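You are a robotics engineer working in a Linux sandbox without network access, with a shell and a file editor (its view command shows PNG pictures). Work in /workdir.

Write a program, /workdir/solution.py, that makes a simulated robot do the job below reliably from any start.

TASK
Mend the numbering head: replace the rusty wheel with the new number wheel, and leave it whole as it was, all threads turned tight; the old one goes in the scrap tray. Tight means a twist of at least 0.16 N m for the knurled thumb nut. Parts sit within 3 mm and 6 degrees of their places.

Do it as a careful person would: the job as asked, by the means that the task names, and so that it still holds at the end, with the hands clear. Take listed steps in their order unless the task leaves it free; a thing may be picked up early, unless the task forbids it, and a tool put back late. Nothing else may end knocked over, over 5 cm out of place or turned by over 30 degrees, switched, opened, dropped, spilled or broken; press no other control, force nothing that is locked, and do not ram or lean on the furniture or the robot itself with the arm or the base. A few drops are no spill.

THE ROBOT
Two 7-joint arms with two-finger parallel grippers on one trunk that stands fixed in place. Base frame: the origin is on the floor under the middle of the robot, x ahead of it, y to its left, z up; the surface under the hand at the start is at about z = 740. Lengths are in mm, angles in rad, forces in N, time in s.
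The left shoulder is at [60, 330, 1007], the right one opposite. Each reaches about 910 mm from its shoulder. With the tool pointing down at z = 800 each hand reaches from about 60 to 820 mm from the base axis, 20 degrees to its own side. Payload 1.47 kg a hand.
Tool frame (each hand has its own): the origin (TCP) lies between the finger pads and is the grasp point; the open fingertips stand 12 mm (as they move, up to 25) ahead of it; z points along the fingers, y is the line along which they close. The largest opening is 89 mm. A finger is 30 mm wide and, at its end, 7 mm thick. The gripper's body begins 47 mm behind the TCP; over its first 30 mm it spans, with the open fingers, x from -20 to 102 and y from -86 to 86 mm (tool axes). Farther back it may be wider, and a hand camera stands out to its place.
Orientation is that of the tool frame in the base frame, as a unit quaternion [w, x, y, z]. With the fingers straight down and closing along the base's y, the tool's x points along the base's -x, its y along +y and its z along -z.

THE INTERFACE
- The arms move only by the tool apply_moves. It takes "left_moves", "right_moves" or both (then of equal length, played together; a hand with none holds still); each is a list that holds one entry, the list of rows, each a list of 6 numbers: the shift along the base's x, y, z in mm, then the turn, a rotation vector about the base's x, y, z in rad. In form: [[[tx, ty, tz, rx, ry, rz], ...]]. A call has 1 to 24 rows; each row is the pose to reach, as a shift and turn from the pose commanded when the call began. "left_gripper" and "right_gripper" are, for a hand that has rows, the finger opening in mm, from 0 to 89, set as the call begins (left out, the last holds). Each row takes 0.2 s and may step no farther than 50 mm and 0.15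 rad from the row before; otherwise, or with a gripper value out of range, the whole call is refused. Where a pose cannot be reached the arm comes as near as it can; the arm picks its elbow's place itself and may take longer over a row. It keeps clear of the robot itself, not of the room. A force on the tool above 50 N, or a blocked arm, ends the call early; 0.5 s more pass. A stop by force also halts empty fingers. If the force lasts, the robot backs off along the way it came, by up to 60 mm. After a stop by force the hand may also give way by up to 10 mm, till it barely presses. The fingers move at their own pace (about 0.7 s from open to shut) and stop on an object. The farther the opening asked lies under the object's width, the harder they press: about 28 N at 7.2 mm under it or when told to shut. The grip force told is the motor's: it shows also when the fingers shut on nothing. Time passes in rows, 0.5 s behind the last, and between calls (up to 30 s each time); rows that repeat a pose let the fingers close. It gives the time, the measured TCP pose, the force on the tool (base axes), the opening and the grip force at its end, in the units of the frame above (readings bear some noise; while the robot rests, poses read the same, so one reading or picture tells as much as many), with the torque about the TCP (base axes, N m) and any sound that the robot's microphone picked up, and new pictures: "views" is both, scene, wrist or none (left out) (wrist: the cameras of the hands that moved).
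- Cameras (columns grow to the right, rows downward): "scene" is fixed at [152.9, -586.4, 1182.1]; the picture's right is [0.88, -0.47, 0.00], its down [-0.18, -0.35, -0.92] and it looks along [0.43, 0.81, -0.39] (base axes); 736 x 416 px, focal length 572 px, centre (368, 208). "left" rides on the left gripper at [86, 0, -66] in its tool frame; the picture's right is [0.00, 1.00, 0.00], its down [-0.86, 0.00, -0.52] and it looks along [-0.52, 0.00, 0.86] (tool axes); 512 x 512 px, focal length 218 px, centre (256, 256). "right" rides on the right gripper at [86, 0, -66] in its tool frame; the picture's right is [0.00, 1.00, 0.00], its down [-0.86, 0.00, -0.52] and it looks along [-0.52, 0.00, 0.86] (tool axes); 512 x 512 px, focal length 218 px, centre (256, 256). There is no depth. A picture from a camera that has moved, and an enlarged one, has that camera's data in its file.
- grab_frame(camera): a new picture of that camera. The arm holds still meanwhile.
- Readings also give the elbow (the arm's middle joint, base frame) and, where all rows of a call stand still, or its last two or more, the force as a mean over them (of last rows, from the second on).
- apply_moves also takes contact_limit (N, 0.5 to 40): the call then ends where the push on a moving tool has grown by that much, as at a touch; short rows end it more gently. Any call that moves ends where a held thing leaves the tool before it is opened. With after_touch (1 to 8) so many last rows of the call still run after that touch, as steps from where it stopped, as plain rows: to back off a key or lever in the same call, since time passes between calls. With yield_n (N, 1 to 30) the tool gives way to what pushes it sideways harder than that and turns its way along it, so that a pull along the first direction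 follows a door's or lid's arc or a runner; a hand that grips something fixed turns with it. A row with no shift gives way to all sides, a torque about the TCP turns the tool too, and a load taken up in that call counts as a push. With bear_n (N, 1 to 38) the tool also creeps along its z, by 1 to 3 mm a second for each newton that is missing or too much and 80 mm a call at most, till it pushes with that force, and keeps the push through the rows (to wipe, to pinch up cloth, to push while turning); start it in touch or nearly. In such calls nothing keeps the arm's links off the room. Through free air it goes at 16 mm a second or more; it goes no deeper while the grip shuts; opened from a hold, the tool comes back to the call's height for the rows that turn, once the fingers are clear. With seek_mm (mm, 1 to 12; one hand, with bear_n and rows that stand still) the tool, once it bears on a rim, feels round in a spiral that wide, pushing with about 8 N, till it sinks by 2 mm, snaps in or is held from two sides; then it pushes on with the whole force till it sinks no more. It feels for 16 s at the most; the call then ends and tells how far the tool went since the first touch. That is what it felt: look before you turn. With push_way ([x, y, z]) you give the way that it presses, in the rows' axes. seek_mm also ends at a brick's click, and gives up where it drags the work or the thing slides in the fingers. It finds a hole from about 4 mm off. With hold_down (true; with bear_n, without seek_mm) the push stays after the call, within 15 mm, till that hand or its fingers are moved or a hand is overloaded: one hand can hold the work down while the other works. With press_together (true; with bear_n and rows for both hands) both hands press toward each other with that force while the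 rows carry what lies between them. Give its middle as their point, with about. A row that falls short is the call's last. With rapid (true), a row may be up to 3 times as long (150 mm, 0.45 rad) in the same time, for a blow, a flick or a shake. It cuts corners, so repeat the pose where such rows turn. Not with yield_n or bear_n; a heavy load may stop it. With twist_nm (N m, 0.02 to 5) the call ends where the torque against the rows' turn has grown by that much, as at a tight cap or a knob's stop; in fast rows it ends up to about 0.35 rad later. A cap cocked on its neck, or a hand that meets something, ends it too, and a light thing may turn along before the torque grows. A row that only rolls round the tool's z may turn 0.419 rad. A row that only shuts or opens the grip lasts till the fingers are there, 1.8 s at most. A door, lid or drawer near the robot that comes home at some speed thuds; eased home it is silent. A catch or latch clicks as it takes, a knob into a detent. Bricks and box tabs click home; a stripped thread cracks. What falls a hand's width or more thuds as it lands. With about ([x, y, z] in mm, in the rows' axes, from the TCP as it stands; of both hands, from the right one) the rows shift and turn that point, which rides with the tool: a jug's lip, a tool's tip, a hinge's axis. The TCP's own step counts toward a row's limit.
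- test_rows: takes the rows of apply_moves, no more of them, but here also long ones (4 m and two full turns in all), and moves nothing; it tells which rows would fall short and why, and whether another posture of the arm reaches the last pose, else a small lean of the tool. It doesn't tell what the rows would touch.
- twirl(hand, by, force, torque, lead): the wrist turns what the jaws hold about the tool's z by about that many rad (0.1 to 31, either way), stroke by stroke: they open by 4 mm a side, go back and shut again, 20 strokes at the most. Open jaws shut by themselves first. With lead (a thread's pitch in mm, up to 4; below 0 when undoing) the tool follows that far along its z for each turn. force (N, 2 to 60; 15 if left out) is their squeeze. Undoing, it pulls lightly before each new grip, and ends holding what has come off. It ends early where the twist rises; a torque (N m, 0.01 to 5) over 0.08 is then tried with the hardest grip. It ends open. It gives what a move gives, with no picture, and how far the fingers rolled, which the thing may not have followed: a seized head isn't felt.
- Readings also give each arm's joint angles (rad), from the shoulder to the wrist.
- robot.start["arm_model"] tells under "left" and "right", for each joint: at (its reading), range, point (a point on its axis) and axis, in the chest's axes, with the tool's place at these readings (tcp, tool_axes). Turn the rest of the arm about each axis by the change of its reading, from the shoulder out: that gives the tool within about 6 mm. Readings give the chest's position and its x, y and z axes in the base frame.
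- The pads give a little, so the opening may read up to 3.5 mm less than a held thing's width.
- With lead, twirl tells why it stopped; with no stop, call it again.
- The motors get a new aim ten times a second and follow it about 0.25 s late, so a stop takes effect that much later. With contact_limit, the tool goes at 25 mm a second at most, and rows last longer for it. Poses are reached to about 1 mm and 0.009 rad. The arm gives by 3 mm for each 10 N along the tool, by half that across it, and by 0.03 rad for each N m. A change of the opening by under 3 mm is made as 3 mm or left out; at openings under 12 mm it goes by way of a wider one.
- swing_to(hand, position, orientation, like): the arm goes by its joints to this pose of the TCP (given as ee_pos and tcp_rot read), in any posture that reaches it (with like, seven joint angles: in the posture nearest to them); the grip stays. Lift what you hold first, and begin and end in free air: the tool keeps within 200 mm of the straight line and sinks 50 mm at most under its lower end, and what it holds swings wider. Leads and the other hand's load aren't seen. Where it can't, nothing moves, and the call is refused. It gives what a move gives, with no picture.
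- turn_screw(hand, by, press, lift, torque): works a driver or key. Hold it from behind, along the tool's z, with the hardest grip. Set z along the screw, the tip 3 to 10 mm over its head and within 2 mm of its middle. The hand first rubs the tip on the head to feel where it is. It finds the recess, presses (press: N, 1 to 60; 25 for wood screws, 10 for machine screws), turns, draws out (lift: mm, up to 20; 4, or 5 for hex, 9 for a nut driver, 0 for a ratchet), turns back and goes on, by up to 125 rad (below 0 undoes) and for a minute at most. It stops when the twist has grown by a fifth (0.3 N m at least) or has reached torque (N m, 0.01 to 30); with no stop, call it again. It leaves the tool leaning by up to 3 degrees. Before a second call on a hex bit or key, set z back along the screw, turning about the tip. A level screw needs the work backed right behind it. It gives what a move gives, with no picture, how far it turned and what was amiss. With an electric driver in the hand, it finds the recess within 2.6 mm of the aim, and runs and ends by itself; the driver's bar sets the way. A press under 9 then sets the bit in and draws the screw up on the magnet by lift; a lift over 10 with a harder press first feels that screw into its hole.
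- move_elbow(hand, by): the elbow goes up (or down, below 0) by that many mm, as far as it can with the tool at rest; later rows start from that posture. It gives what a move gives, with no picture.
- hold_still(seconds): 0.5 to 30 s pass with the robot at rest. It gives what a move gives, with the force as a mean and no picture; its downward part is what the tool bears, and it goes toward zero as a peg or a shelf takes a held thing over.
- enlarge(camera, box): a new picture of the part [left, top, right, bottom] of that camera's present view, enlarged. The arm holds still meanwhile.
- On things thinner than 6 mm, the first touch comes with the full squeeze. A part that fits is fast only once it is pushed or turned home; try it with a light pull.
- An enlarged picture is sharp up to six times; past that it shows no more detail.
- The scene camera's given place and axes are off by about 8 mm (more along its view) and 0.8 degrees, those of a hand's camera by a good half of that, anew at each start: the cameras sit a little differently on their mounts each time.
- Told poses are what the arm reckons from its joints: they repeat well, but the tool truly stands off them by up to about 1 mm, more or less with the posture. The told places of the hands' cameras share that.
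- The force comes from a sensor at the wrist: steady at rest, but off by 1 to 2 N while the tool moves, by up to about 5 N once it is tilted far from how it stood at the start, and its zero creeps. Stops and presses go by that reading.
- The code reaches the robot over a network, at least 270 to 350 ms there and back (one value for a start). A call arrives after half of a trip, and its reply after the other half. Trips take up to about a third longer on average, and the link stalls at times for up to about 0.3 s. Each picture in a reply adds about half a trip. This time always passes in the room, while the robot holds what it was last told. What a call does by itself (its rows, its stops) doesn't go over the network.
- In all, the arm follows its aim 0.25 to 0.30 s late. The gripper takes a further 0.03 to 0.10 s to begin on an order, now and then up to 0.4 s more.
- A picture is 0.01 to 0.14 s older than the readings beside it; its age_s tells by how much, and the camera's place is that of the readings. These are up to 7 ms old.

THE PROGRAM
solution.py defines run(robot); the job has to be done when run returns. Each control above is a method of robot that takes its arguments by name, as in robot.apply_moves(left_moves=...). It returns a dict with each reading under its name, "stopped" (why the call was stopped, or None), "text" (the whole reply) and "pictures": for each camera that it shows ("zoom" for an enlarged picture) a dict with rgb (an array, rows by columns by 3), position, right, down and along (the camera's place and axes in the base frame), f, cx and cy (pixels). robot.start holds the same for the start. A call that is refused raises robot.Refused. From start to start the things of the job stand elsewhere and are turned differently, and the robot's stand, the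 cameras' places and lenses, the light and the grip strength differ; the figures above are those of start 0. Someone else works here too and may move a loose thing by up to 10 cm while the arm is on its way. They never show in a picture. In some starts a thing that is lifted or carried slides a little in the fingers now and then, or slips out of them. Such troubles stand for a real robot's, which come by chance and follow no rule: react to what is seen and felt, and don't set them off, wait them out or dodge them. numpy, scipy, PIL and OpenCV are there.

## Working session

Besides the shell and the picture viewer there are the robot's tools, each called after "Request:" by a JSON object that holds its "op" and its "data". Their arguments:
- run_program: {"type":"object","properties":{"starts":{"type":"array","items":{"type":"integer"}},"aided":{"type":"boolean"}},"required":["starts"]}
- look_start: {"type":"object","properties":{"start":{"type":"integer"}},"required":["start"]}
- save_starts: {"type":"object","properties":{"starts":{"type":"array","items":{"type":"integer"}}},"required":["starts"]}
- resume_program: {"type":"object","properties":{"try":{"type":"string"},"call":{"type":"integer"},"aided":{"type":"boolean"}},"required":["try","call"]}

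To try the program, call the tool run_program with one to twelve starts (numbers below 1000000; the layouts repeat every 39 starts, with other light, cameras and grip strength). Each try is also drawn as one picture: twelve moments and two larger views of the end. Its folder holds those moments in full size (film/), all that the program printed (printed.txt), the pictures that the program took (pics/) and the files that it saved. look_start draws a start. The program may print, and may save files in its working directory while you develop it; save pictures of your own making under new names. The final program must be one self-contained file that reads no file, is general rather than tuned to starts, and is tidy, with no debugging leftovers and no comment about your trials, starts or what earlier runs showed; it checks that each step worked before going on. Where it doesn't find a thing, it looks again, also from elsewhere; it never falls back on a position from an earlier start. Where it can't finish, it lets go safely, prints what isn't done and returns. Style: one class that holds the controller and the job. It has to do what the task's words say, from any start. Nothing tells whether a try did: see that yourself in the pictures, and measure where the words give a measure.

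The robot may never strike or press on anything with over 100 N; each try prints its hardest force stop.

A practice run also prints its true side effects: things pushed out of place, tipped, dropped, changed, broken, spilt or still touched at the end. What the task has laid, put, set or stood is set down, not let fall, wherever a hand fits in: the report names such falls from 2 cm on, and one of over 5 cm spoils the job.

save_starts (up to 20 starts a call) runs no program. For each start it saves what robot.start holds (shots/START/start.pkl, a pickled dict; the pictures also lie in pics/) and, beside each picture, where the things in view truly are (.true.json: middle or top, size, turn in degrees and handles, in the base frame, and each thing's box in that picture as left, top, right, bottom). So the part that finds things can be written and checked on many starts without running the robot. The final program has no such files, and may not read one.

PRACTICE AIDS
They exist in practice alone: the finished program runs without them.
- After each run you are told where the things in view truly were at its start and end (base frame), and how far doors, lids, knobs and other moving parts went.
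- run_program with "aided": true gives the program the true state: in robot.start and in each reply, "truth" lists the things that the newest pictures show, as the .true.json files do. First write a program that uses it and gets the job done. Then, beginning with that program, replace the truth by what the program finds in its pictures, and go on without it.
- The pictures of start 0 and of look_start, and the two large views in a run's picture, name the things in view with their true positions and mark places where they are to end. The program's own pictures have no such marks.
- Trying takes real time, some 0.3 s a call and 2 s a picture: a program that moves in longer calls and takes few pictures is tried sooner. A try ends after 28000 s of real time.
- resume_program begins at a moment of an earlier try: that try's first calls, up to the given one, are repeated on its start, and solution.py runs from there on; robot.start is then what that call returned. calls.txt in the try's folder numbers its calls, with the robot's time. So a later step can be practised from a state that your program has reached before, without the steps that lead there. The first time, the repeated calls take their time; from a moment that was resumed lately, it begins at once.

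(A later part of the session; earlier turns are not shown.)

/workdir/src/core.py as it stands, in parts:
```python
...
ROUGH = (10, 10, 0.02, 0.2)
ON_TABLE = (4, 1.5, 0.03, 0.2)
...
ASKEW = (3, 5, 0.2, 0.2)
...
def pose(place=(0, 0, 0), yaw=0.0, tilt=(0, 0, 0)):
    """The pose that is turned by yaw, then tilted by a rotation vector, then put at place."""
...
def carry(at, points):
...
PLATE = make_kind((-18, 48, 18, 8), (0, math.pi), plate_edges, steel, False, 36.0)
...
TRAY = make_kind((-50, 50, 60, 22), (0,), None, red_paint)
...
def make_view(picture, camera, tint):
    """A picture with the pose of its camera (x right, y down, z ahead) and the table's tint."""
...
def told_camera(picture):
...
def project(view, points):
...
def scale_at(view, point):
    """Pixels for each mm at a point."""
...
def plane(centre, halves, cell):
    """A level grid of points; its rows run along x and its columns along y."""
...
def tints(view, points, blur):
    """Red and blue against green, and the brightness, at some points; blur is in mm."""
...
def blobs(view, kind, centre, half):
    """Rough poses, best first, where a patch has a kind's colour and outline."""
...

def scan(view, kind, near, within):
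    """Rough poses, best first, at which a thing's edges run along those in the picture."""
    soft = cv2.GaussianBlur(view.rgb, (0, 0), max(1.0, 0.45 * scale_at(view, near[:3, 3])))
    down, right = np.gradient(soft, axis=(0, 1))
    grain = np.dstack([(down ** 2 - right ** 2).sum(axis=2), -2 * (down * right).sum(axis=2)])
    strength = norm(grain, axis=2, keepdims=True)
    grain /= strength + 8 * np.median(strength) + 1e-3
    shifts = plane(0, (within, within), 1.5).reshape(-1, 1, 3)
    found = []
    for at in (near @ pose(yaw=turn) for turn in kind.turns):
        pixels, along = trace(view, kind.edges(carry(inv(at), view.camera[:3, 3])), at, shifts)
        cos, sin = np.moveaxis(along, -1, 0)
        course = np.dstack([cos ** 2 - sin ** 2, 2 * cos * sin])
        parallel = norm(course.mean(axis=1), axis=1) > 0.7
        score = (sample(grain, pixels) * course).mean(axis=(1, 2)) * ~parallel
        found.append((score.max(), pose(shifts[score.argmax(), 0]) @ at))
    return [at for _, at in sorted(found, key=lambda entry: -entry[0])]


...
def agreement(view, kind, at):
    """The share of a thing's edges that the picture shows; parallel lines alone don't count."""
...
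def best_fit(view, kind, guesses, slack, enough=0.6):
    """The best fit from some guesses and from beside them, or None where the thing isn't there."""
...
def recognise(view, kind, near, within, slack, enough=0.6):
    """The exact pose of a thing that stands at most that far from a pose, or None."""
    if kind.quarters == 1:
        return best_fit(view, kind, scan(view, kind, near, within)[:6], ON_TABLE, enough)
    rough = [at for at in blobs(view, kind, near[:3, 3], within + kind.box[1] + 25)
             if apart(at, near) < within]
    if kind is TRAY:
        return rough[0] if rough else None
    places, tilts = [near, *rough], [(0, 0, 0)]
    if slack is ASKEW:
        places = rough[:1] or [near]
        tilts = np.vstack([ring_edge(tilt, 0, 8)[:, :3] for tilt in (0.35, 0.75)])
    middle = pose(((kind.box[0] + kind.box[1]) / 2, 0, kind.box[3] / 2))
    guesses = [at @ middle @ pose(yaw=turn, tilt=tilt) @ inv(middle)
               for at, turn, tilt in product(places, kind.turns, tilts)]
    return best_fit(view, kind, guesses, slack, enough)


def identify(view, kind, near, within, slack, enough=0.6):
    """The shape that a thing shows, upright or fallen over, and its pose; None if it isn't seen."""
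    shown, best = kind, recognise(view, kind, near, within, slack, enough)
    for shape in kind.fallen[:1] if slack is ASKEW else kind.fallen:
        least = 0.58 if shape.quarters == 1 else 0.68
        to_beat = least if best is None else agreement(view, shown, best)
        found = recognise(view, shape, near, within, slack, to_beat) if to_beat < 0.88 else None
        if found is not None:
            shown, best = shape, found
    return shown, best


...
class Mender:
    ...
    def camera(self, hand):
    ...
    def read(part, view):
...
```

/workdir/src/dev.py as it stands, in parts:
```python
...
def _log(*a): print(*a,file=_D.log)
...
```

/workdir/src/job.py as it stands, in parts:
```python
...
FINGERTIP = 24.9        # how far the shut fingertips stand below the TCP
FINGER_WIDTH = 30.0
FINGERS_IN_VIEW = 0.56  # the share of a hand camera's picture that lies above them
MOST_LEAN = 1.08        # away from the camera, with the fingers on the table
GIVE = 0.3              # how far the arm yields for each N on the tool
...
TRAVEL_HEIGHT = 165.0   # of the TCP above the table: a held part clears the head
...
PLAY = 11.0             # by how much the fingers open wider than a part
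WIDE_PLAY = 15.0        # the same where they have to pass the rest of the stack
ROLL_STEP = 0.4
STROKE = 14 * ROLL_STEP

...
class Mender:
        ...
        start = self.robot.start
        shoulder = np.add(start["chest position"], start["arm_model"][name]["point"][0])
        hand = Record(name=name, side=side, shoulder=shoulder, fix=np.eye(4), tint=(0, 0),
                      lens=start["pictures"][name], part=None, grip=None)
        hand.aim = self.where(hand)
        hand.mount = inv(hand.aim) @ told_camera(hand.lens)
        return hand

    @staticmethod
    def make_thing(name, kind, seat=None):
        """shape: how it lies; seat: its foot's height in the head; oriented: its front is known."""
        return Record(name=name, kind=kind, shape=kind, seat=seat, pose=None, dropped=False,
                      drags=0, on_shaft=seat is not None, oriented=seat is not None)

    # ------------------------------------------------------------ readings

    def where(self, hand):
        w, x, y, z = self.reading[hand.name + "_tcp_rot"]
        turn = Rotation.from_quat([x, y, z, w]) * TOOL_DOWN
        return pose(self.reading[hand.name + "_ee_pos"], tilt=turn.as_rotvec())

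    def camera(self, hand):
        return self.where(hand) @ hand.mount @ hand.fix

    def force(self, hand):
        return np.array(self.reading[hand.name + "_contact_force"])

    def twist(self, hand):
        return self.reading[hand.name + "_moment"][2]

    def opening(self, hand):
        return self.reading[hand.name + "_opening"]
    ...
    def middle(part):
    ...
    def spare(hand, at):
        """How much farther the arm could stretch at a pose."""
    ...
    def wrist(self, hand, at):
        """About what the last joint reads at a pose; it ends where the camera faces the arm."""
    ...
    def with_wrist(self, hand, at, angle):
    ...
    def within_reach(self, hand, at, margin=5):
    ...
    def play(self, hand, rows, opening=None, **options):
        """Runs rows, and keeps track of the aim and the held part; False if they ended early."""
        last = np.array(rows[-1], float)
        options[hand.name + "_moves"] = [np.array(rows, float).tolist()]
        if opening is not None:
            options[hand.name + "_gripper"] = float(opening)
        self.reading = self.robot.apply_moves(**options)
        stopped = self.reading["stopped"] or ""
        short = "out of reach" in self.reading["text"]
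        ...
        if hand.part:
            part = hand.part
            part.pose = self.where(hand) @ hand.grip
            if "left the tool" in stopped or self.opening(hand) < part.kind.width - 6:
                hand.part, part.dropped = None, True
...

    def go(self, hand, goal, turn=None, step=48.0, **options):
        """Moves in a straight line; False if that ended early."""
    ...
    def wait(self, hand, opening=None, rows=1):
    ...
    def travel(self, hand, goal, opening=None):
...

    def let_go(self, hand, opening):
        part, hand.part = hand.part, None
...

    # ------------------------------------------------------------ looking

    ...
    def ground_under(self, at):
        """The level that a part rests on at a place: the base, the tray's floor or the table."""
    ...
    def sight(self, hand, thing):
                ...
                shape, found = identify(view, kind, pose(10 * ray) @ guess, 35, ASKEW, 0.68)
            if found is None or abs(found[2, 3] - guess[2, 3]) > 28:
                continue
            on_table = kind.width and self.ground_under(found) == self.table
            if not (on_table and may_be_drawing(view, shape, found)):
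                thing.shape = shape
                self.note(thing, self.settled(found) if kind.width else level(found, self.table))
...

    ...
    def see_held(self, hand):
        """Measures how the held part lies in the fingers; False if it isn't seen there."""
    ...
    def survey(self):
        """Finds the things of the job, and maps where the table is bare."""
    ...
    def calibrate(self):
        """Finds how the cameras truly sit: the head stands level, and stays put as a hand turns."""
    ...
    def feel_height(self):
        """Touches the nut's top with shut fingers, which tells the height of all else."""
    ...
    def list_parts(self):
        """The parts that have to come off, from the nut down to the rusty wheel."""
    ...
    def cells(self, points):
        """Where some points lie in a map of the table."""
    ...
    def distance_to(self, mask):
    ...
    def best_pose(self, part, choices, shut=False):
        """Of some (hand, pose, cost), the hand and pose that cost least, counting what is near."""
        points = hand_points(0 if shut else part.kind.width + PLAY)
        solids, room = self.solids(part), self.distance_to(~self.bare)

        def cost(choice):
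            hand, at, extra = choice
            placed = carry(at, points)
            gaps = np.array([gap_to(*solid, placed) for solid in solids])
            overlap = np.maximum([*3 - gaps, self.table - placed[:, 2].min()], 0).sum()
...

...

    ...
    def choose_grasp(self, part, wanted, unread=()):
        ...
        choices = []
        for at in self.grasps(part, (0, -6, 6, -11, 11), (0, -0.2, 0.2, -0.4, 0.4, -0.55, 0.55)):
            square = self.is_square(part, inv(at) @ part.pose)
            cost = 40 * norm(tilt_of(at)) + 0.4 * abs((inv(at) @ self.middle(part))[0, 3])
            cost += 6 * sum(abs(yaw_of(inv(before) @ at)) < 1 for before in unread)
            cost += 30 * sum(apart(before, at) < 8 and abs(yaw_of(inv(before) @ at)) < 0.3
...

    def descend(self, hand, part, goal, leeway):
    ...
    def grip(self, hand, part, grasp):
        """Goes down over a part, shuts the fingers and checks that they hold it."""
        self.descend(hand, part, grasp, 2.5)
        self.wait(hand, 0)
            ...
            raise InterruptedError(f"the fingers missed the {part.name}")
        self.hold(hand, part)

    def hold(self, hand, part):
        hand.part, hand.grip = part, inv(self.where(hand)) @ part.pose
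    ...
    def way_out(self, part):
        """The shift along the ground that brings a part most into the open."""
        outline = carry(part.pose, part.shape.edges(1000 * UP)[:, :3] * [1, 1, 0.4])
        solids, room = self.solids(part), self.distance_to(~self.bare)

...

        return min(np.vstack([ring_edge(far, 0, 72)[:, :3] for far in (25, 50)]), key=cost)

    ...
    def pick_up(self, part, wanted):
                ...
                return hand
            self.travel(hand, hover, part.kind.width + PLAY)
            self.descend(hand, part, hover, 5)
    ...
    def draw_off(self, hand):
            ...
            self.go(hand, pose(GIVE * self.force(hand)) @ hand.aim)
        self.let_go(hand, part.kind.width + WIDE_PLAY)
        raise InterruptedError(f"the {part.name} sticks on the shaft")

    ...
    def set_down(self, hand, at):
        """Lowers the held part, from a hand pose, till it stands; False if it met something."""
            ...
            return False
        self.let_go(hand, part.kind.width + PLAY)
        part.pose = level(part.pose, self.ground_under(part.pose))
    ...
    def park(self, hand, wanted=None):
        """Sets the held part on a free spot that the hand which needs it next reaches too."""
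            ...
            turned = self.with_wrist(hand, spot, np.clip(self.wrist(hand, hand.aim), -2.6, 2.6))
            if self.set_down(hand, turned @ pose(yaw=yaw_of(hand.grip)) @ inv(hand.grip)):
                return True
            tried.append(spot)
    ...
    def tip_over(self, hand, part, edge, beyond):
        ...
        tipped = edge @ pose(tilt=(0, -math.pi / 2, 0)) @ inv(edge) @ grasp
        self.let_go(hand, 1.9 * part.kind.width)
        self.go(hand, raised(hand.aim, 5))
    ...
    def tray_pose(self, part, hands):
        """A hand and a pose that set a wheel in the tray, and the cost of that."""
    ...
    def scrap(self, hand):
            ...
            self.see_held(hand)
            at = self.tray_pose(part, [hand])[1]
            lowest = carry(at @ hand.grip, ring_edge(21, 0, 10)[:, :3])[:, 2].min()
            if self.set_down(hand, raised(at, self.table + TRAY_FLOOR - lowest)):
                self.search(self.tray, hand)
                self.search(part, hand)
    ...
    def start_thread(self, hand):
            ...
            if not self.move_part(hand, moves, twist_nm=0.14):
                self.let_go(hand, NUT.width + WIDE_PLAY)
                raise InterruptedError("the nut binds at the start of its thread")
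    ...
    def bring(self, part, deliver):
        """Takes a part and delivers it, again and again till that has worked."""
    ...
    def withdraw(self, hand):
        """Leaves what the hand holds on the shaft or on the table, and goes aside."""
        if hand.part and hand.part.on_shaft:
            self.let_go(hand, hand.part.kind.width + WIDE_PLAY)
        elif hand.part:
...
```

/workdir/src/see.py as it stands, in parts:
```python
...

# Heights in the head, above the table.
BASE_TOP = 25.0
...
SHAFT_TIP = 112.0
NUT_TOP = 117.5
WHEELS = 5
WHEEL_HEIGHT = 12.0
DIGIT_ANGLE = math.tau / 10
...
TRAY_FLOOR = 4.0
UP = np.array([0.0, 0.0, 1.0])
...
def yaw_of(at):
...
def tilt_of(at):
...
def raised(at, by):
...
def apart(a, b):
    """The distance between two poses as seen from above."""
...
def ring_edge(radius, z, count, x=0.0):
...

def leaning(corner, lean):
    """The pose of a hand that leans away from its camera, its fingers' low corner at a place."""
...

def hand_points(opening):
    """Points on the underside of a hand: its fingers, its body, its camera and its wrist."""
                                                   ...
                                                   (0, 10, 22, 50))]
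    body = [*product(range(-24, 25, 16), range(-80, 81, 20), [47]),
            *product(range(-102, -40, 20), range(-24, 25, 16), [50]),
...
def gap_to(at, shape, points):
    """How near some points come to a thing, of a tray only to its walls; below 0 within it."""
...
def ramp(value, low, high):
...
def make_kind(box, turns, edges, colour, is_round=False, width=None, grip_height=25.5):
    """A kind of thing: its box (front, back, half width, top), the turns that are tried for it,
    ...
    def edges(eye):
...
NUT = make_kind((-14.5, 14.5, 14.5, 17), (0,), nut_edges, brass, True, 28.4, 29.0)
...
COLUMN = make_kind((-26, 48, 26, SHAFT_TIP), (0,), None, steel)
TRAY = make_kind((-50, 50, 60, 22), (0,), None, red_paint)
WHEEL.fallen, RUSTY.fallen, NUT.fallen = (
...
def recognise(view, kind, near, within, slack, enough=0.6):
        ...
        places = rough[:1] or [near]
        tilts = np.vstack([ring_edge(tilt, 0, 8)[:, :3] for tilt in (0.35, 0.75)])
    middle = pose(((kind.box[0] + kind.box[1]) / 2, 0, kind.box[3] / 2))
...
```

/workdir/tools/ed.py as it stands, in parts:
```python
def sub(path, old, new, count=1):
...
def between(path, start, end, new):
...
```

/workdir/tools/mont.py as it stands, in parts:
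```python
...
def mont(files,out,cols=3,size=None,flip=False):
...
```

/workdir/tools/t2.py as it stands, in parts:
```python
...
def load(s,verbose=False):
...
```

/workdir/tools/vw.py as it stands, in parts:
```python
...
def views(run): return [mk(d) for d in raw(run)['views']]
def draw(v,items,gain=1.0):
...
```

```bash
cd /workdir && python3 - <<'E'
import pickle,glob,numpy as np
for d in sorted(glob.glob('data/r/0[12][0-9]_*')):
    if d[7:10]<'019': continue
    V=pickle.load(open(d+'/views.pkl','rb'))['views']
    last=None
    for v in V:
        tr=v['truth'] or []
        st=[t for t in tr if 'stand' in t['name']]
        ws=[t for t in tr if 'wheel' in t['name'] and 'centre' in t and 770<t['centre'][2]<830 and st and np.hypot(*(np.array(t['centre'][:2])-st[0]['centre'][:2]))<12]
        if st and len(ws)>=3: last=[round((t['yaw']-st[0]['yaw']+180)%360-180,1) for t in sorted(ws,key=lambda t:t['centre'][2])]
    print(d[7:],last)
E
```

```text
019_0 [0.0, 0.0, 0.0, 0.0, -14.0]
019_1 [0.0, 0.0, 0.0]
019_11 [0.0, 0.0, 0.0, -1.0, 0.0]
019_2 [0.0, 0.0, 0.0]
019_3 [0.0, 0.0, 0.0, 1.0, 0.0]
019_4 [0.0, 0.0, 0.0, 0.0]
019_7 [0.0, 0.0, 0.0, 0.0, 0.0]
019_9 [0.0, 0.0, 0.0]
020_0 [0.0, 0.0, 0.0, 0.0, 0.0]
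020_1 [0.0, 0.0, 0.0]
020_13 [0.0, 0.0, 0.0, 1.0, -1.0]
020_2 [0.0, 0.0, 0.0, 0.0, 1.0]
020_3 [0.0, 0.0, 0.0, 0.0, 0.0]
020_4 [0.0, 0.0, 0.0, 0.0, 0.0]
020_7 [0.0, 0.0, 0.0, 0.0, 0.0]
020_9 [0.0, 0.0, 0.0, 0.0, 0.0]
022_14 [0.0, 0.0, -1.0, 0.0, -2.0]
022_15 [0.0, 0.0, 0.0, 0.0, 0.0]
022_18 [0.0, 0.0, 0.0, 0.0, 0.0]
022_21 [0.0, 0.0, 0.0, 0.0, 0.0]
022_22 [0.0, 0.0, 0.0, 0.0, -1.0]
022_24 [0.0, 0.0, 0.0, 0.0, 0.0]
022_25 [0.0, 0.0, 0.0, 0.0, 0.0]
022_26 [0.0, 0.0, 0.0, 0.0, 0.0]
022_27 [0.0, 0.0, 0.0, 0.0, 0.0]
022_29 [0.0, 0.0, 0.0, 0.0, 0.0]
022_31 [0.0, 0.0, -1.0, -1.0, -1.0]
022_33 [0.0, 0.0, 0.0, 0.0, 0.0]
023_1 [0.0, 0.0, 0.0]
023_13 [0.0, 1.0, 3.0, 3.0, 3.0]
023_3 [0.0, 0.0, 0.0, 0.0, 0.0]
023_35 [0.0, 0.0, 0.0, 0.0, -1.0]
023_36 [0.0, 0.0, 0.0, 0.0, 0.0]
023_38 [0.0, 0.0, 0.0]
023_4 [0.0, 0.0, 0.0, 0.0]
023_7 [0.0, 0.0, 0.0, 0.0, 0.0]
024_1 [0.0, 0.0, 0.0, 0.0, 0.0]
024_13 [0.0, 0.0, 0.0, 0.0, 0.0]
024_18 [0.0, 0.0, 0.0, 0.0, 0.0]
024_3 [0.0, 0.0, 0.0, 0.0, 0.0]
024_4 [0.0, 0.0, 0.0, 0.0, 0.0]
025_1 [0.0, 0.0, 0.0, 0.0, 1.0]
025_13 [0.0, 0.0, 0.0, 0.0, 0.0]
025_18 [0.0, 0.0, 0.0, 0.0, 0.0]
025_3 [0.0, 0.0, 0.0, 0.0, 0.0]
025_4 [0.0, 0.0, 0.0, 0.0, -4.0]
```

```bash
cd /workdir && mkdir -p data/p195004 && cp runs/027_start195004/pics/2[5-9]*_* runs/027_start195004/pics/3*_* data/p195004/ && cat runs/027_start195004/pics/274_zoom.json; sed -n 259,292p runs/027_start195004/calls.txt | tr '\n' ';'; cat > tools/p4.py <<'E'
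import sys,json; sys.path.insert(0,'/workdir/tools')
from vw import *
def pic(n,d='/workdir/data/p195004'):
    import glob
    f=glob.glob(f'{d}/{n:03d}_*.png')[0]; j=json.load(open(f[:-3]+'json')); j['rgb']=cv2.imread(f)[...,::-1]
    return j
E
```

```text
{"position": [577.9, -26.5, 969.1], "right": [0.5824, 0.8129, -0.0028], "down": [0.6953, -0.4964, 0.5197], "along": [0.4211, -0.3047, -0.8543], "f": 820.0, "cx": -11.3, "cy": 448.0, "age_s": 0.03}259 531.7 s enlarge;260 534.8 s enlarge;261 537.7 s enlarge;262 538.7 s enlarge;263 541.0 s apply_moves;264 541.5 s grab_frame;265 542.5 s enlarge;266 545.5 s enlarge;267 548.6 s enlarge;268 553.7 s apply_moves;269 558.9 s apply_moves;270 559.4 s enlarge;271 561.9 s apply_moves;272 564.1 s apply_moves;273 564.5 s grab_frame;274 565.8 s enlarge;275 568.6 s enlarge;276 571.8 s enlarge;277 574.6 s enlarge;278 577.8 s enlarge;279 580.2 s apply_moves;280 580.7 s grab_frame;281 581.8 s enlarge;282 589.7 s apply_moves;283 594.3 s apply_moves;284 600.2 s apply_moves;285 601.7 s apply_moves;286 602.9 s apply_moves;287 604.9 s apply_moves;288 606.9 s apply_moves;289 610.2 s apply_moves;290 610.7 s grab_frame;291 611.8 s enlarge;292 615.0 s enlarge;
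```

```bash
cd /workdir && cat > /tmp/t.py <<'E'
import sys; sys.path.insert(0,'/workdir/tools')
from p4 import *
import time
w=pic(271); wide=make_view(w,told_camera(w),(0,0))
red,blue,_=tints(wide,plane([560,-100,740],(60,100),8),2); tint=(np.median(red),np.median(blue)); wide.tint=tint
R=blobs(wide,PLATE,np.array([640,0,740.]),340)[:5]
print([sh(r) for r in R])
ims=[]
for n in (272,273,274):
    p=pic(n); v=make_view(p,told_camera(p),tint)
    g=min(R,key=lambda r:norm(project(v,carry(r,[15,0,4]))-256))
    eye=v.camera[:3,3]; ray=(eye-g[:3,3])/(eye[2]-740)
    if n!=273: g=pose(ray*25)@g
    for sl,en,gg in ((ROUGH,.6,g),(ASKEW,.68,pose(10*ray)@g)):
        t=time.time(); s,f=identify(v,PLATE,gg,35,sl,en-.15); print(n,sl,sh(f),f is not None and agreement(v,PLATE,f),'%.1fs'%(time.time()-t))
        ims.append(draw(v,[(PLATE,f,(0,255,0))],1.5))
mont(ims,'/workdir/view/a1.png',3,400)
E
python3 /tmp/t.py
```

```text
['[672.7 -19.2 740.0 y60.0 t0.0,0.0]', '[838.0 -60.8 740.0 y160.0 t0.0,0.0]', '[691.6 18.8 740.0 y150.0 t0.0,0.0]', '[843.1 -306.4 740.0 y140.0 t0.0,0.0]', '[725.7 -261.6 740.0 y140.0 t0.0,0.0]']
272 (10, 10, 0.02, 0.2) None False 0.4s
272 (3, 5, 0.2, 0.2) None False 2.0s
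273 (10, 10, 0.02, 0.2) None False 0.3s
273 (3, 5, 0.2, 0.2) None False 1.9s
274 (10, 10, 0.02, 0.2) [663.7 -19.9 760.6 y57.6 t-2.4,1.2] 0.4659090909090909 0.4s
274 (3, 5, 0.2, 0.2) None False 2.0s
```

View /workdir/view/a1.png

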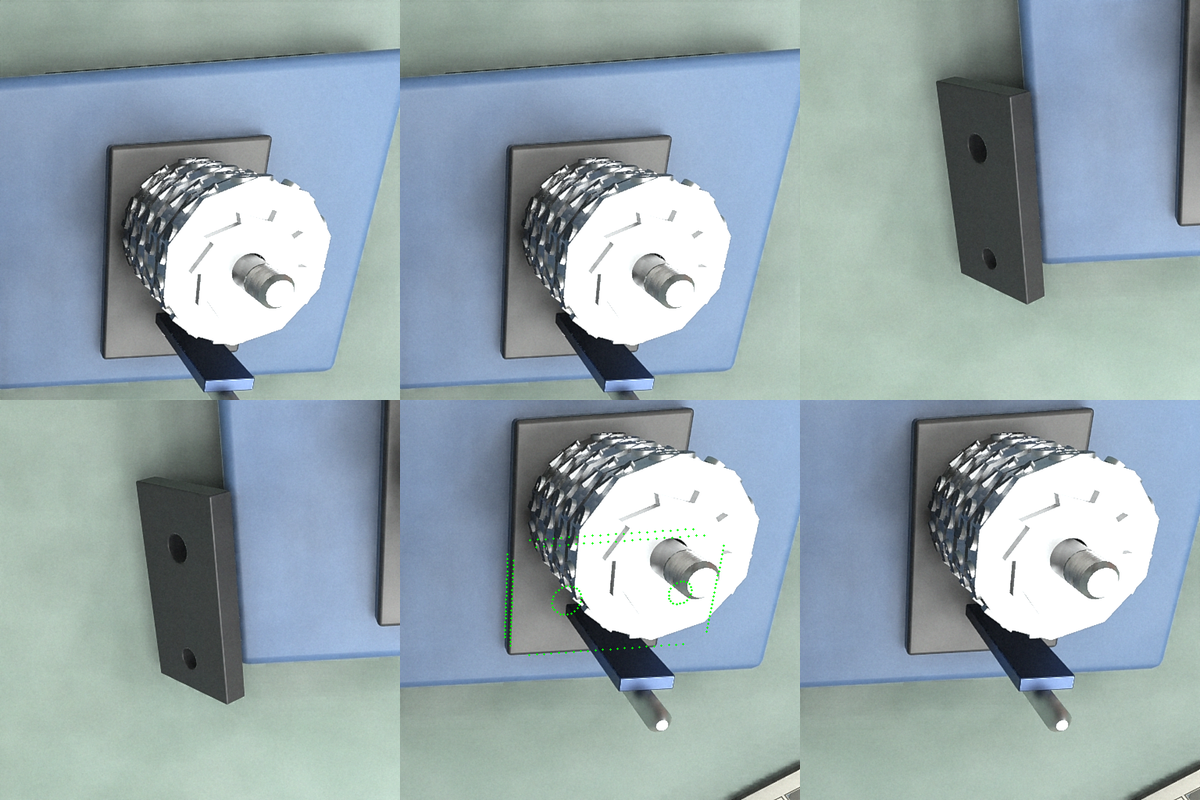

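```bash
cd /workdir && cp -r src src_v3 && cat > /tmp/e.py <<'E'
import sys; sys.path.insert(0,'/workdir/tools')
from ed import *
between('see.py','def hand_points(opening):','    body = [', '''def shortfall(opening):
    """By how much the fingertips draw back as they open."""
    return 12.9 * (opening / 89) ** 3


def hand_points(width, play):
    """Points on the underside of a hand that opens wider than a width: fingers, body, wrist."""
    fingers = [(x, side * ((width + play) / 2 + share * (7 + 0.48 * rise)),
                rise - FINGERTIP + shortfall(width))
               for x, side, share, rise in product(range(-15, 16, 5), (-1, 1), (0, 0.5, 1),
                                                   (0, 10, 22, 50))]
''')
sub('see.py','''def leaning(corner, lean):''','''def outline(shape, at, z=0.0):
    """Points round a thing, at a height over its foot."""
    return carry(at, shape.edges(1000 * UP)[:, :3] * [1, 1, 0] + z * UP)


def leaning(corner, lean):''')
sub('see.py','for tilt in (0.35, 0.75)])','for tilt in (0.35, 0.75, 1.15, 1.55)])')

sub('job.py','''    @staticmethod
    def depth_in(thing, at):''','''    @staticmethod
    def span(part, grasp):
        """How wide a part is between the fingers; the plate may be taken by its ends."""
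        by_ends = part.kind is PLATE and abs(grasp[:3, 1] @ part.pose[:3, 0]) > 0.7
        return PLATE_LENGTH if by_ends else part.kind.width

    @staticmethod
    def depth_in(thing, at):''')
sub('see.py','WHEELS = 5\n','PLATE_LENGTH = 66.0\nWHEELS = 5\n')
sub('see.py','# Heights in the head, above the table.','# The head: heights above the table, and the sizes of its parts.')
between('job.py','    def let_go(self, hand, opening):','    # ------------------------------------------------------------ looking','''    def let_go(self, hand, play):
        width, hand.part = self.span(hand.part, hand.aim), None
        self.wait(hand, width + play)
        if self.opening(hand) < width + 3:
            self.wait(hand, width + play + 4, rows=4)

''')
sub('job.py','self.let_go(hand, part.kind.width + WIDE_PLAY)','self.let_go(hand, WIDE_PLAY)',0)
sub('job.py','self.let_go(hand, part.kind.width + PLAY)','self.let_go(hand, PLAY)',0)
sub('job.py','self.let_go(hand, NUT.width + WIDE_PLAY)','self.let_go(hand, WIDE_PLAY)',0)
sub('job.py','self.let_go(hand, hand.part.kind.width + WIDE_PLAY)','self.let_go(hand, WIDE_PLAY)')
sub('job.py','self.let_go(hand, 1.9 * part.kind.width)','self.let_go(hand, 0.9 * part.kind.width)')

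sub('job.py','''        points = hand_points(0 if shut else part.kind.width + PLAY)
''','''        points = {width: hand_points(0, 0) if shut else hand_points(width, PLAY)
                  for width in (part.kind.width, PLATE_LENGTH)}
''')
sub('job.py','placed = carry(at, points)\n','placed = carry(at, points[self.span(part, at)])\n')

between('job.py','''    @staticmethod
    def grasps(''','''    @staticmethod
    def is_square''','''    @staticmethod
    def grasps(part, shifts=(0,), leans=(0,)):
        """The hand poses that hold a part by two parallel faces, with enough of them covered."""
        yaws = (np.arange(10) + 0.5) * DIGIT_ANGLE if part.shape.round else (0, math.pi)
        holds = [(0, yaw, 0) for yaw in yaws]
        if part.kind is PLATE:
            deeper = shortfall(PLATE_LENGTH) - shortfall(PLATE.width)
            holds = [*product((-13, 15, 43), yaws, [0]),
                     *product([15], (math.pi / 2, -math.pi / 2), [deeper])]
        corners = [(shift + np.sign(lean) * (abs(lean) < SAFE_LEAN) * FINGER_WIDTH / 2, lean)
                   for shift, lean in product(shifts, leans)]
        return [part.pose @ pose((spot, 0, 0), yaw)
                @ leaning((x, 0, part.shape.grip_height - FINGERTIP), lean) @ pose(-deeper * UP)
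                for (spot, yaw, deeper), (x, lean) in product(holds, corners) if x * lean < 4.5]

''')
sub('job.py','''MOST_LEAN = 1.08 ''','''SAFE_LEAN = 0.56        # of a hand, to any side
MOST_LEAN = 1.08 ''')
sub('job.py','''        for at in self.grasps(part, (0, -6, 6, -11, 11), (0, -0.2, 0.2, -0.4, 0.4, -0.55, 0.55)):
            square = self.is_square(part, inv(at) @ part.pose)
            cost = 40 * norm(tilt_of(at)) + 0.4 * abs((inv(at) @ self.middle(part))[0, 3])
''','''        for at in self.grasps(part, (0, -6, 6, -11, 11), (0, *LEANS, *-LEANS)):
            square, lean = self.is_square(part, inv(at) @ part.pose), norm(tilt_of(at))
            cost = 40 * lean + 400 * max(lean - SAFE_LEAN, 0)
            cost += 0.4 * abs((inv(at) @ self.middle(part))[0, 3])
''')
sub('job.py','''ROLL_STEP = 0.4
''','''LEANS = np.array([0.2, 0.4, 0.55, 0.9, 1.3])    # of the fingers against a part that they take
ROLL_STEP = 0.4
''')
between('job.py','''        self.descend(hand, part, grasp, 2.5)''','''        self.hold(hand, part)

    def hold''','''        width = self.span(part, grasp)
        self.descend(hand, part, grasp, 2.5)
        self.wait(hand, 0)
        if self.opening(hand) > width + 3:
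            self.wait(hand, rows=3)
        if abs(self.opening(hand) - width) > 3.5:
            self.wait(hand, np.clip(self.opening(hand) + 4, width + PLAY, 89))
            raise InterruptedError(f"the fingers missed the {part.name}")
''')
sub('job.py','self.travel(hand, hover, part.kind.width + PLAY)','self.travel(hand, hover, self.span(part, grasp) + PLAY)')
between('job.py','''        outline = carry(part.pose, part.shape.edges(1000''','''        return min(np.vstack([ring_edge(far''','''        points, middle = outline(part.shape, part.pose, 4), self.middle(part)
        solids, room = self.solids(part), self.distance_to(~self.bare)

        def cost(shift):
            gaps = np.array([[gap_to(*solid, points + share * shift) for solid in solids]
                             for share in np.linspace(0.1, 1, 10)])
            fall = self.ground_under(middle) - self.ground_under(pose(1.3 * shift) @ middle)
            return (np.maximum(-gaps, 0).sum() / 10 + ramp(gaps[-1], 25, 0).sum() + abs(fall)
                    + 3 * ramp(room[self.cells(points + shift)], 60, 0).mean())

''')
sub('job.py','''        part = hand.part
        self.travel(hand, at)
        self.go(hand, raised(at, 32), step=30)''','''        part, there = hand.part, at @ hand.grip
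        at = raised(at, self.ground_under(there) - outline(part.shape, there)[:, 2].min())
        self.travel(hand, at)
        self.go(hand, raised(at, 32), step=30)''')
sub('job.py','''            if self.set_down(hand, turned @ pose(yaw=yaw_of(hand.grip)) @ inv(hand.grip)):
''','''            at = turned @ pose(yaw=yaw_of(hand.grip)) @ inv(hand.grip)
            lean = tilt_of(at) * SAFE_LEAN / max(norm(tilt_of(at)), SAFE_LEAN)
            if self.set_down(hand, pose(at[:3, 3], yaw_of(at), lean)):
''')
sub('job.py','''            at = self.tray_pose(part, [hand])[1]
            lowest = carry(at @ hand.grip, ring_edge(21, 0, 10)[:, :3])[:, 2].min()
            if self.set_down(hand, raised(at, self.table + TRAY_FLOOR - lowest)):
''','''            if self.set_down(hand, self.tray_pose(part, [hand])[1]):
''')
sub('job.py','''            if found is None or abs(found[2, 3] - guess[2, 3]) > 28:
                continue
''','''            if found is None or abs(found[2, 3] - guess[2, 3]) > 28:
                continue
            if thing.dropped and gap_to(self.head.pose, CORE, outline(shape, found)) < 0:
                continue
''')
sub('see.py','TRAY = make_kind(','CORE = make_kind((-14, 28, 14, SHAFT_TIP), (0,), None, steel)\nTRAY = make_kind(')
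E
python3 /tmp/e.py && python3 tools/build.py && cat src/exp1.py && grep -n "hover = " src/job.py
```

```text
class Exp(Dev):
    def tr(s,hand,part):
        t=[t for t in s.robot.grab_frame(camera=hand.name).get('truth',[]) if 'new' in t['name']]
        return [(t['centre'],t['tilt']) for t in t]
    def get(s,part):
        for _ in range(7):
            try:
                s.find(part,s.worker); hand=s.pick_up(part,s.worker); print('saw',part.shape.quarters,end=' ')
                if part.shape is part.kind: return hand
                s.stand_up(hand)
            except InterruptedError as e: print(str(e)[4:22],end='; ')
        raise RuntimeError('no get')
    def upset(s,hand,part,q):
        part.shape=Record(**{**vars(part.kind),'quarters':q}); s.see_held=lambda h:True
        try: Mender.stand_up(s,hand)
        except InterruptedError as e: print('(',e,')')
        finally: del s.see_held; part.shape=part.kind; part.dropped=True
        print('| upset',q,end=' ')
    def mend(s):
        s.survey(); s.calibrate(); s.feel_height(); part=s.new; hand=s.worker; rng=np.random.default_rng(int(s.head.pose[0,3]*100))
        for q in (2,2,1):
            s.upset(s.get(part),part,q)
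        for k in range(2):
            s.find(part,hand); h=s.pick_up(part,hand)
            s.set_down(h,s.with_wrist(h,at_height(h.aim,s.table+25.5),rng.uniform(-2.6,2.6)))
            part.shape=part.kind; part.pose=pose(part.pose[:3,3]+[*rng.uniform(-30,30,2),0]); part.oriented=False
            s.travel(h,s.with_wrist(h,h.aim,rng.uniform(-2.6,2.6)))
        s.park(s.get(part)); print()
        nut=s.list_parts()[0]; s.find(nut,hand); h=s.take_off(nut)
        for k in range(4):
            a=rng.uniform(1.2,5.1); at=s.head.pose@pose((40*math.cos(a),40*math.sin(a),0))
            at=s.best_pose(nut,[(h,pose(at[:3,3]+(z+29)*UP,y*math.tau/24),z) for y in range(24) for z in (45,55,70,85,100,115)])[1]
            s.travel(h,at); s.lower(h,at); s.let_go(h,33); nut.dropped=True; s.rise(h); print('| drop',end=' ')
            h=s.get(nut)
            if h is None: break
        print(); _D.events.clear()
Dev=Exp
749:            hover = raised(grasp, max(20, part.shape.box[3] + 3))
```

```bash
cd /workdir && cat > /tmp/e.py <<'E'
import sys; sys.path.insert(0,'/workdir/tools')
from ed import *
sub('see.py','CORE = make_kind((-14, 28, 14, SHAFT_TIP), (0,), None, steel)','CORE = make_kind((-16, 16, 16, SHAFT_TIP), (0,), None, steel, True)')
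sub('see.py','shape.edges(1000 * UP)[:, :3]','shape.edges(1000 * UP + 1)[:, :3]')
sub('job.py','''            hover = raised(grasp, max(20, part.shape.box[3] + 3))
''','''            tall = part.shape.box[3] + np.ptp(outline(part.shape, part.pose)[:, 2])
            hover = raised(grasp, max(20, tall + 3))
''')
E
python3 /tmp/e.py && cat > src/exp3.py <<'E'

class Exp(Dev):
    """drops the plate, then a wheel, round the head and the tray"""
    PLAN=(('plate',7),('wheel',3))
    def true(s,part):
        out=[]
        for cam in ('scene','left','right'):
            for t in s.robot.grab_frame(camera=cam).get('truth',[]):
                if 'centre' in t and t['name'][:3]==part.name.replace('thumb','knurl')[:3]:
                    c=carry(inv(s.head.pose),t['centre']); return '%.0f,%.0f,%.0f/%.0f'%(*c,t['tilt'])
    def got(s,hand):
        part=hand.part
        if hand is s.worker and s.see_held(hand) and s.is_square(part,hand.grip): return True
        s.park(hand); return False
    def drop(s,hand,rng):
        part=hand.part; a=rng.uniform(0,math.tau); r=rng.uniform(20,95); c=s.head.pose
        if rng.random()<0.15 and s.spare(hand,raised(s.tray.pose,165))>30: c,r=s.tray.pose,rng.uniform(30,75)
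        at=s.with_wrist(hand,c@pose((r*math.cos(a),r*math.sin(a),TRAVEL_HEIGHT)),rng.uniform(-2.7,2.7))
        if rng.random()<0.5: at=pose(at[:3,3],yaw_of(s.head.pose))
        s.travel(hand,at); at=hand.aim; hand.part=None; part.dropped=True
        if rng.random()<0.5: s.go(hand,s.within_reach(hand,pose((*rng.uniform(-70,70,2),0))@at),opening=part.kind.width+15)
        else: s.wait(hand,part.kind.width+15)
        part.on_shaft=apart(part.pose,s.head.pose)<40; s.wait(hand,rows=4)
    def mend(s):
        s.survey(); s.calibrate(); s.feel_height(); hand=s.worker; rng=np.random.default_rng(int(s.head.pose[0,3]*1000))
        nut,plate=s.list_parts()[:2]; s.bring(nut,s.park); parts=dict(plate=plate,wheel=s.new,nut=nut)
        for name,n in s.PLAN:
            part=parts[name]; print(name,end=': ')
            try:
                s.bring(part,s.got)
                for k in range(n):
                    try: s.drop(hand,rng)
                    except InterruptedError: pass
                    t=s.true(part); _log('== DROP',name,k,t); _D.events.clear(); s.blocked.clear(); part.drags=0; print(t,end=' ')
                    s.bring(part,s.got); print(f'ok{len(_D.events) or ""};',end=' ')
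                s.bring(part,s.park)
            except RuntimeError as e: print('FAIL',_D.calls,str(e)[-22:]); _log('== FAIL',e); s.withdraw(hand)
        print(); _D.events.clear(); raise RuntimeError('end')
Dev=Exp
E
python3 tools/build.py dev exp3 && python3 /tmp/t.py
```

```text
['[672.7 -19.2 740.0 y60.0 t0.0,0.0]', '[838.0 -60.8 740.0 y160.0 t0.0,0.0]', '[691.6 18.8 740.0 y150.0 t0.0,0.0]', '[843.1 -306.4 740.0 y140.0 t0.0,0.0]', '[725.7 -261.6 740.0 y140.0 t0.0,0.0]']
272 (10, 10, 0.02, 0.2) None False 0.4s
272 (3, 5, 0.2, 0.2) None False 4.1s
273 (10, 10, 0.02, 0.2) None False 0.3s
273 (3, 5, 0.2, 0.2) None False 4.0s
274 (10, 10, 0.02, 0.2) [663.7 -19.9 760.6 y57.6 t-2.4,1.2] 0.4659090909090909 0.4s
274 (3, 5, 0.2, 0.2) None False 4.1s
```

```bash
cd /workdir && cat > /tmp/t.py <<'E'
import sys; sys.path.insert(0,'/workdir/tools')
from p4 import *
import time
from multiprocessing import Pool
w=pic(3,'/workdir/runs/027_start195004/pics'); wide=make_view(w,told_camera(w),(0,0))
red,blue,_=tints(wide,plane([520,100,740],(130,250),8),2); tl=(np.median(red),np.median(blue))
w=pic(4,'/workdir/runs/027_start195004/pics'); wide=make_view(w,told_camera(w),(0,0))
red,blue,_=tints(wide,plane([520,-100,740],(130,250),8),2); tr=(np.median(red),np.median(blue))
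import glob; tint=tl if glob.glob('/workdir/data/p195004/271_left*') else tr; print(tint)
def one(n):
    p=pic(n); v=make_view(p,told_camera(p),tint)
    d=v.camera[:3,:3]@[*(256-v.centre)/v.f,1]; eye=v.camera[:3,3]; c=eye+d*(744-eye[2])/d[2]
    g=pose((c[0],c[1],740),-0.55)@pose((-15,0,0)); ray=(eye-g[:3,3])/(eye[2]-740); g=pose(10*ray)@g
    R=[at for at in blobs(v,PLATE,g[:3,3],108) if apart(at,g)<35]
    s,f=identify(v,PLATE,g,35,ASKEW,.45); print(n,len(R),sh(f),f is not None and round(agreement(v,PLATE,f),2),flush=True)
    return draw(v,[(PLATE,f,(0,255,0)),(PLATE,R[0] if R else None,(255,0,0))],1.5)
mont(Pool(6).map(one,(273,304,312,319,327,338,357,387)),'/workdir/view/a1.png',4,330)
E
python3 /tmp/t.py
```

```text
(np.float32(-0.09664129), np.float32(-0.054022904))
273 1 [623.8 -78.3 742.0 y-31.9 t40.2,-25.4] 0.61
312 1 [622.5 -77.8 746.7 y-32.1 t37.3,-20.5] 0.72
327 1 [624.5 -74.0 744.3 y-31.9 t40.9,-25.8] 0.75
338 1 [610.6 -73.3 741.7 y-32.2 t40.0,-24.9] 0.71
319 1 [623.9 -77.8 742.9 y-31.9 t40.5,-25.6] 0.66
304 1 [624.4 -72.8 744.4 y-32.0 t40.7,-25.6] 0.65
357 1 None False
387 1 [623.6 -78.1 742.8 y-31.9 t40.0,-25.2] 0.65
```

View /workdir/view/a1.png

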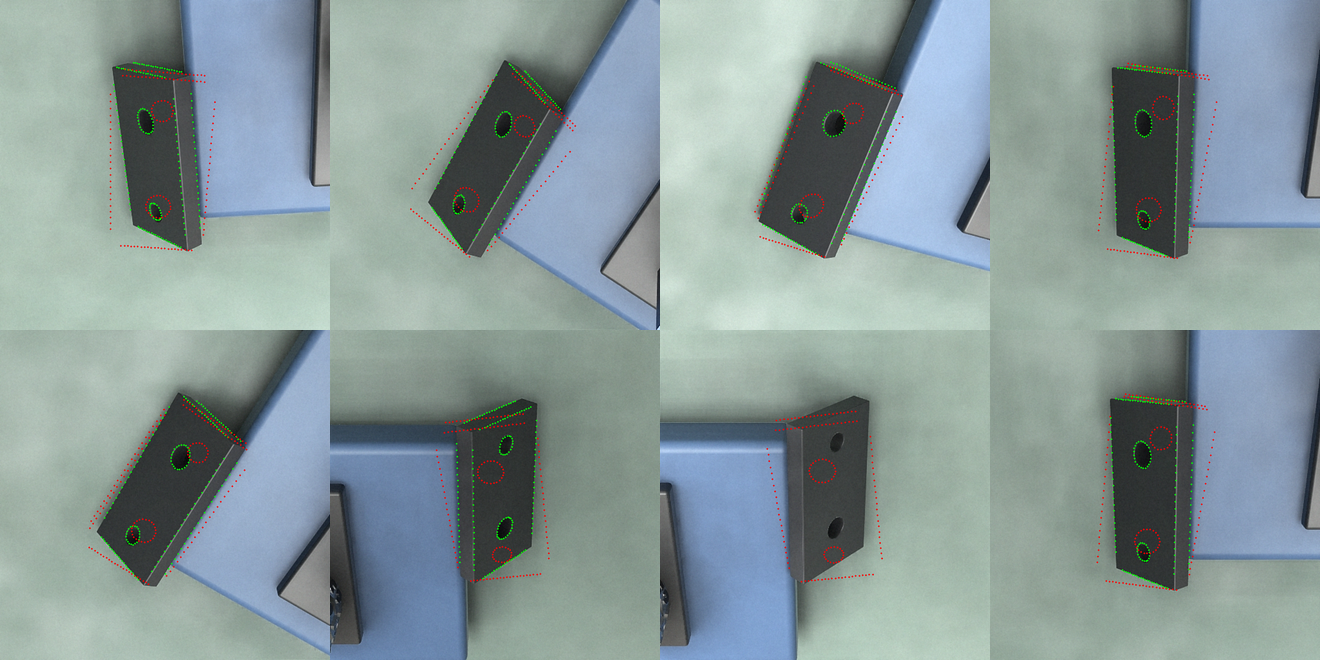

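```bash
cd /workdir && cat > /tmp/t2.py <<'E'
exec(open('/tmp/t.py').read().split('def one')[0])
def one(n):
    p=pic(n); v=make_view(p,told_camera(p),tint)
    d=v.camera[:3,:3]@[*(256-v.centre)/v.f,1]; eye=v.camera[:3,3]; c=eye+d*(744-eye[2])/d[2]
    g=pose((c[0],c[1],740),-0.55)@pose((-15,0,0)); ray=(eye-g[:3,3])/(eye[2]-740); g=pose(10*ray)@g
    s,f=identify(v,PLATE,g,35,ASKEW,.3); out=[]
    for k in range(4):
        out.append(sh(f)+' %.2f'%agreement(v,PLATE,f)); f=best_fit(v,PLATE,[f],ASKEW,.2)
    print(n,*out,flush=True)
    return draw(v,[(PLATE,f,(0,255,0))],2.2)[90:430,90:430]
mont(Pool(6).map(one,(273,319,357)),'/workdir/view/a1.png',3,450)
E
python3 /tmp/t2.py
```

```text
(np.float32(-0.09664129), np.float32(-0.054022904))
357 [612.0 -75.9 759.6 y-15.7 t-69.7,58.6] 0.38 [612.8 -76.5 762.2 y-15.4 t-70.3,58.0] 0.41 [614.2 -77.4 766.1 y-15.1 t-70.4,57.5] 0.43 [614.0 -77.3 765.7 y-15.2 t-70.4,57.6] 0.42
273 [623.8 -78.3 742.0 y-31.9 t40.2,-25.4] 0.61 [624.4 -78.5 741.5 y-31.9 t40.1,-25.5] 0.68 [624.4 -78.5 741.6 y-31.9 t40.2,-25.5] 0.68 [624.5 -78.5 741.5 y-31.9 t40.1,-25.5] 0.67
319 [623.9 -77.8 742.9 y-31.9 t40.5,-25.6] 0.66 [624.0 -77.8 742.4 y-31.9 t40.3,-25.8] 0.65 [624.0 -77.8 742.5 y-31.9 t40.3,-25.7] 0.65 [624.0 -77.8 742.5 y-31.9 t40.3,-25.7] 0.65
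```

View /workdir/view/a1.png

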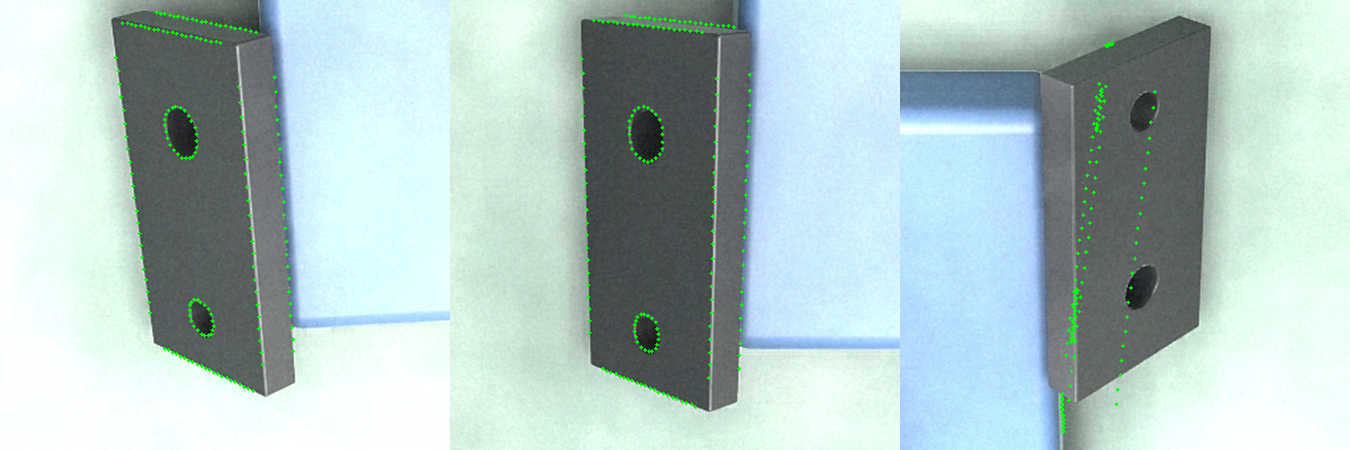

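```bash
cd /workdir && cat > /tmp/e.py <<'E'
import sys; sys.path.insert(0,'/workdir/tools')
from ed import *
sub('see.py','''def scan(view, kind, near, within):
    """Rough poses, best first, at which a thing's edges run along those in the picture."""
    soft = cv2.GaussianBlur(view.rgb, (0, 0), max(1.0, 0.45 * scale_at(view, near[:3, 3])))
''','''def scan(view, kind, guesses, within):
    """The best few guesses, each shifted to where its edges run along those in the picture."""
    soft = cv2.GaussianBlur(view.rgb, (0, 0), max(1.0, 0.45 * scale_at(view, guesses[0][:3, 3])))
''')
sub('see.py','    for at in (near @ pose(yaw=turn) for turn in kind.turns):\n','    for at in guesses:\n')
sub('see.py','key=lambda entry: -entry[0])]','key=lambda entry: -entry[0])[:8]]')
between('see.py','''    if kind.quarters == 1:
        return best_fit''','''def identify''','''    if kind.quarters == 1:
        guesses = [near @ pose(yaw=turn) for turn in kind.turns]
        return best_fit(view, kind, scan(view, kind, guesses, within), ON_TABLE, enough)
    rough = [at for at in blobs(view, kind, near[:3, 3], within + kind.box[1] + 25)
             if apart(at, near) < within]
    if kind is TRAY:
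        return rough[0] if rough else None
    places, tilts = [near, *rough], [(0, 0, 0)]
    middle = pose(((kind.box[0] + kind.box[1]) / 2, 0, kind.box[3] / 2))
    if slack is ASKEW:
        places = [(rough + [near])[0] @ middle @ pose(yaw=turn) @ inv(middle)
                  for turn in ((0,) if kind.round else (0, -0.15, 0.15))]
        tilts = np.vstack([ring_edge(0.25 * k, 0, 6 + 4 * k)[:, :3] for k in range(1, 7)])
    guesses = [at @ middle @ pose(yaw=turn, tilt=tilt) @ inv(middle)
               for at, turn, tilt in product(places, kind.turns, tilts)]
    if slack is ASKEW:
        guesses = scan(view, kind, guesses, 12)
    return best_fit(view, kind, guesses, slack, enough)


''')
E
cp src/core.py /tmp/core_old.py; python3 /tmp/e.py && python3 tools/build.py && time python3 /tmp/t.py; nproc
```

```text
(np.float32(-0.09664129), np.float32(-0.054022904))
273 1 [624.4 -78.5 741.8 y-32.0 t40.2,-25.4] 0.68
319 1 [648.7 -95.4 754.9 y142.2 t-74.2,46.5] 0.84
338 1 [610.6 -73.3 741.8 y-32.2 t39.9,-24.9] 0.7
304 1 [624.4 -72.9 744.2 y-32.0 t40.7,-25.6] 0.65
327 1 [624.5 -74.0 744.3 y-31.9 t40.9,-25.8] 0.74
312 1 [622.7 -77.8 746.2 y-32.1 t37.0,-20.8] 0.73
357 1 [610.4 -73.6 741.6 y-32.2 t39.4,-24.5] 0.75
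387 1 [623.2 -79.7 752.0 y-37.2 t-74.7,46.8] 0.72
2
real	0m20.493s
user	0m39.259s
sys	0m0.332s
```

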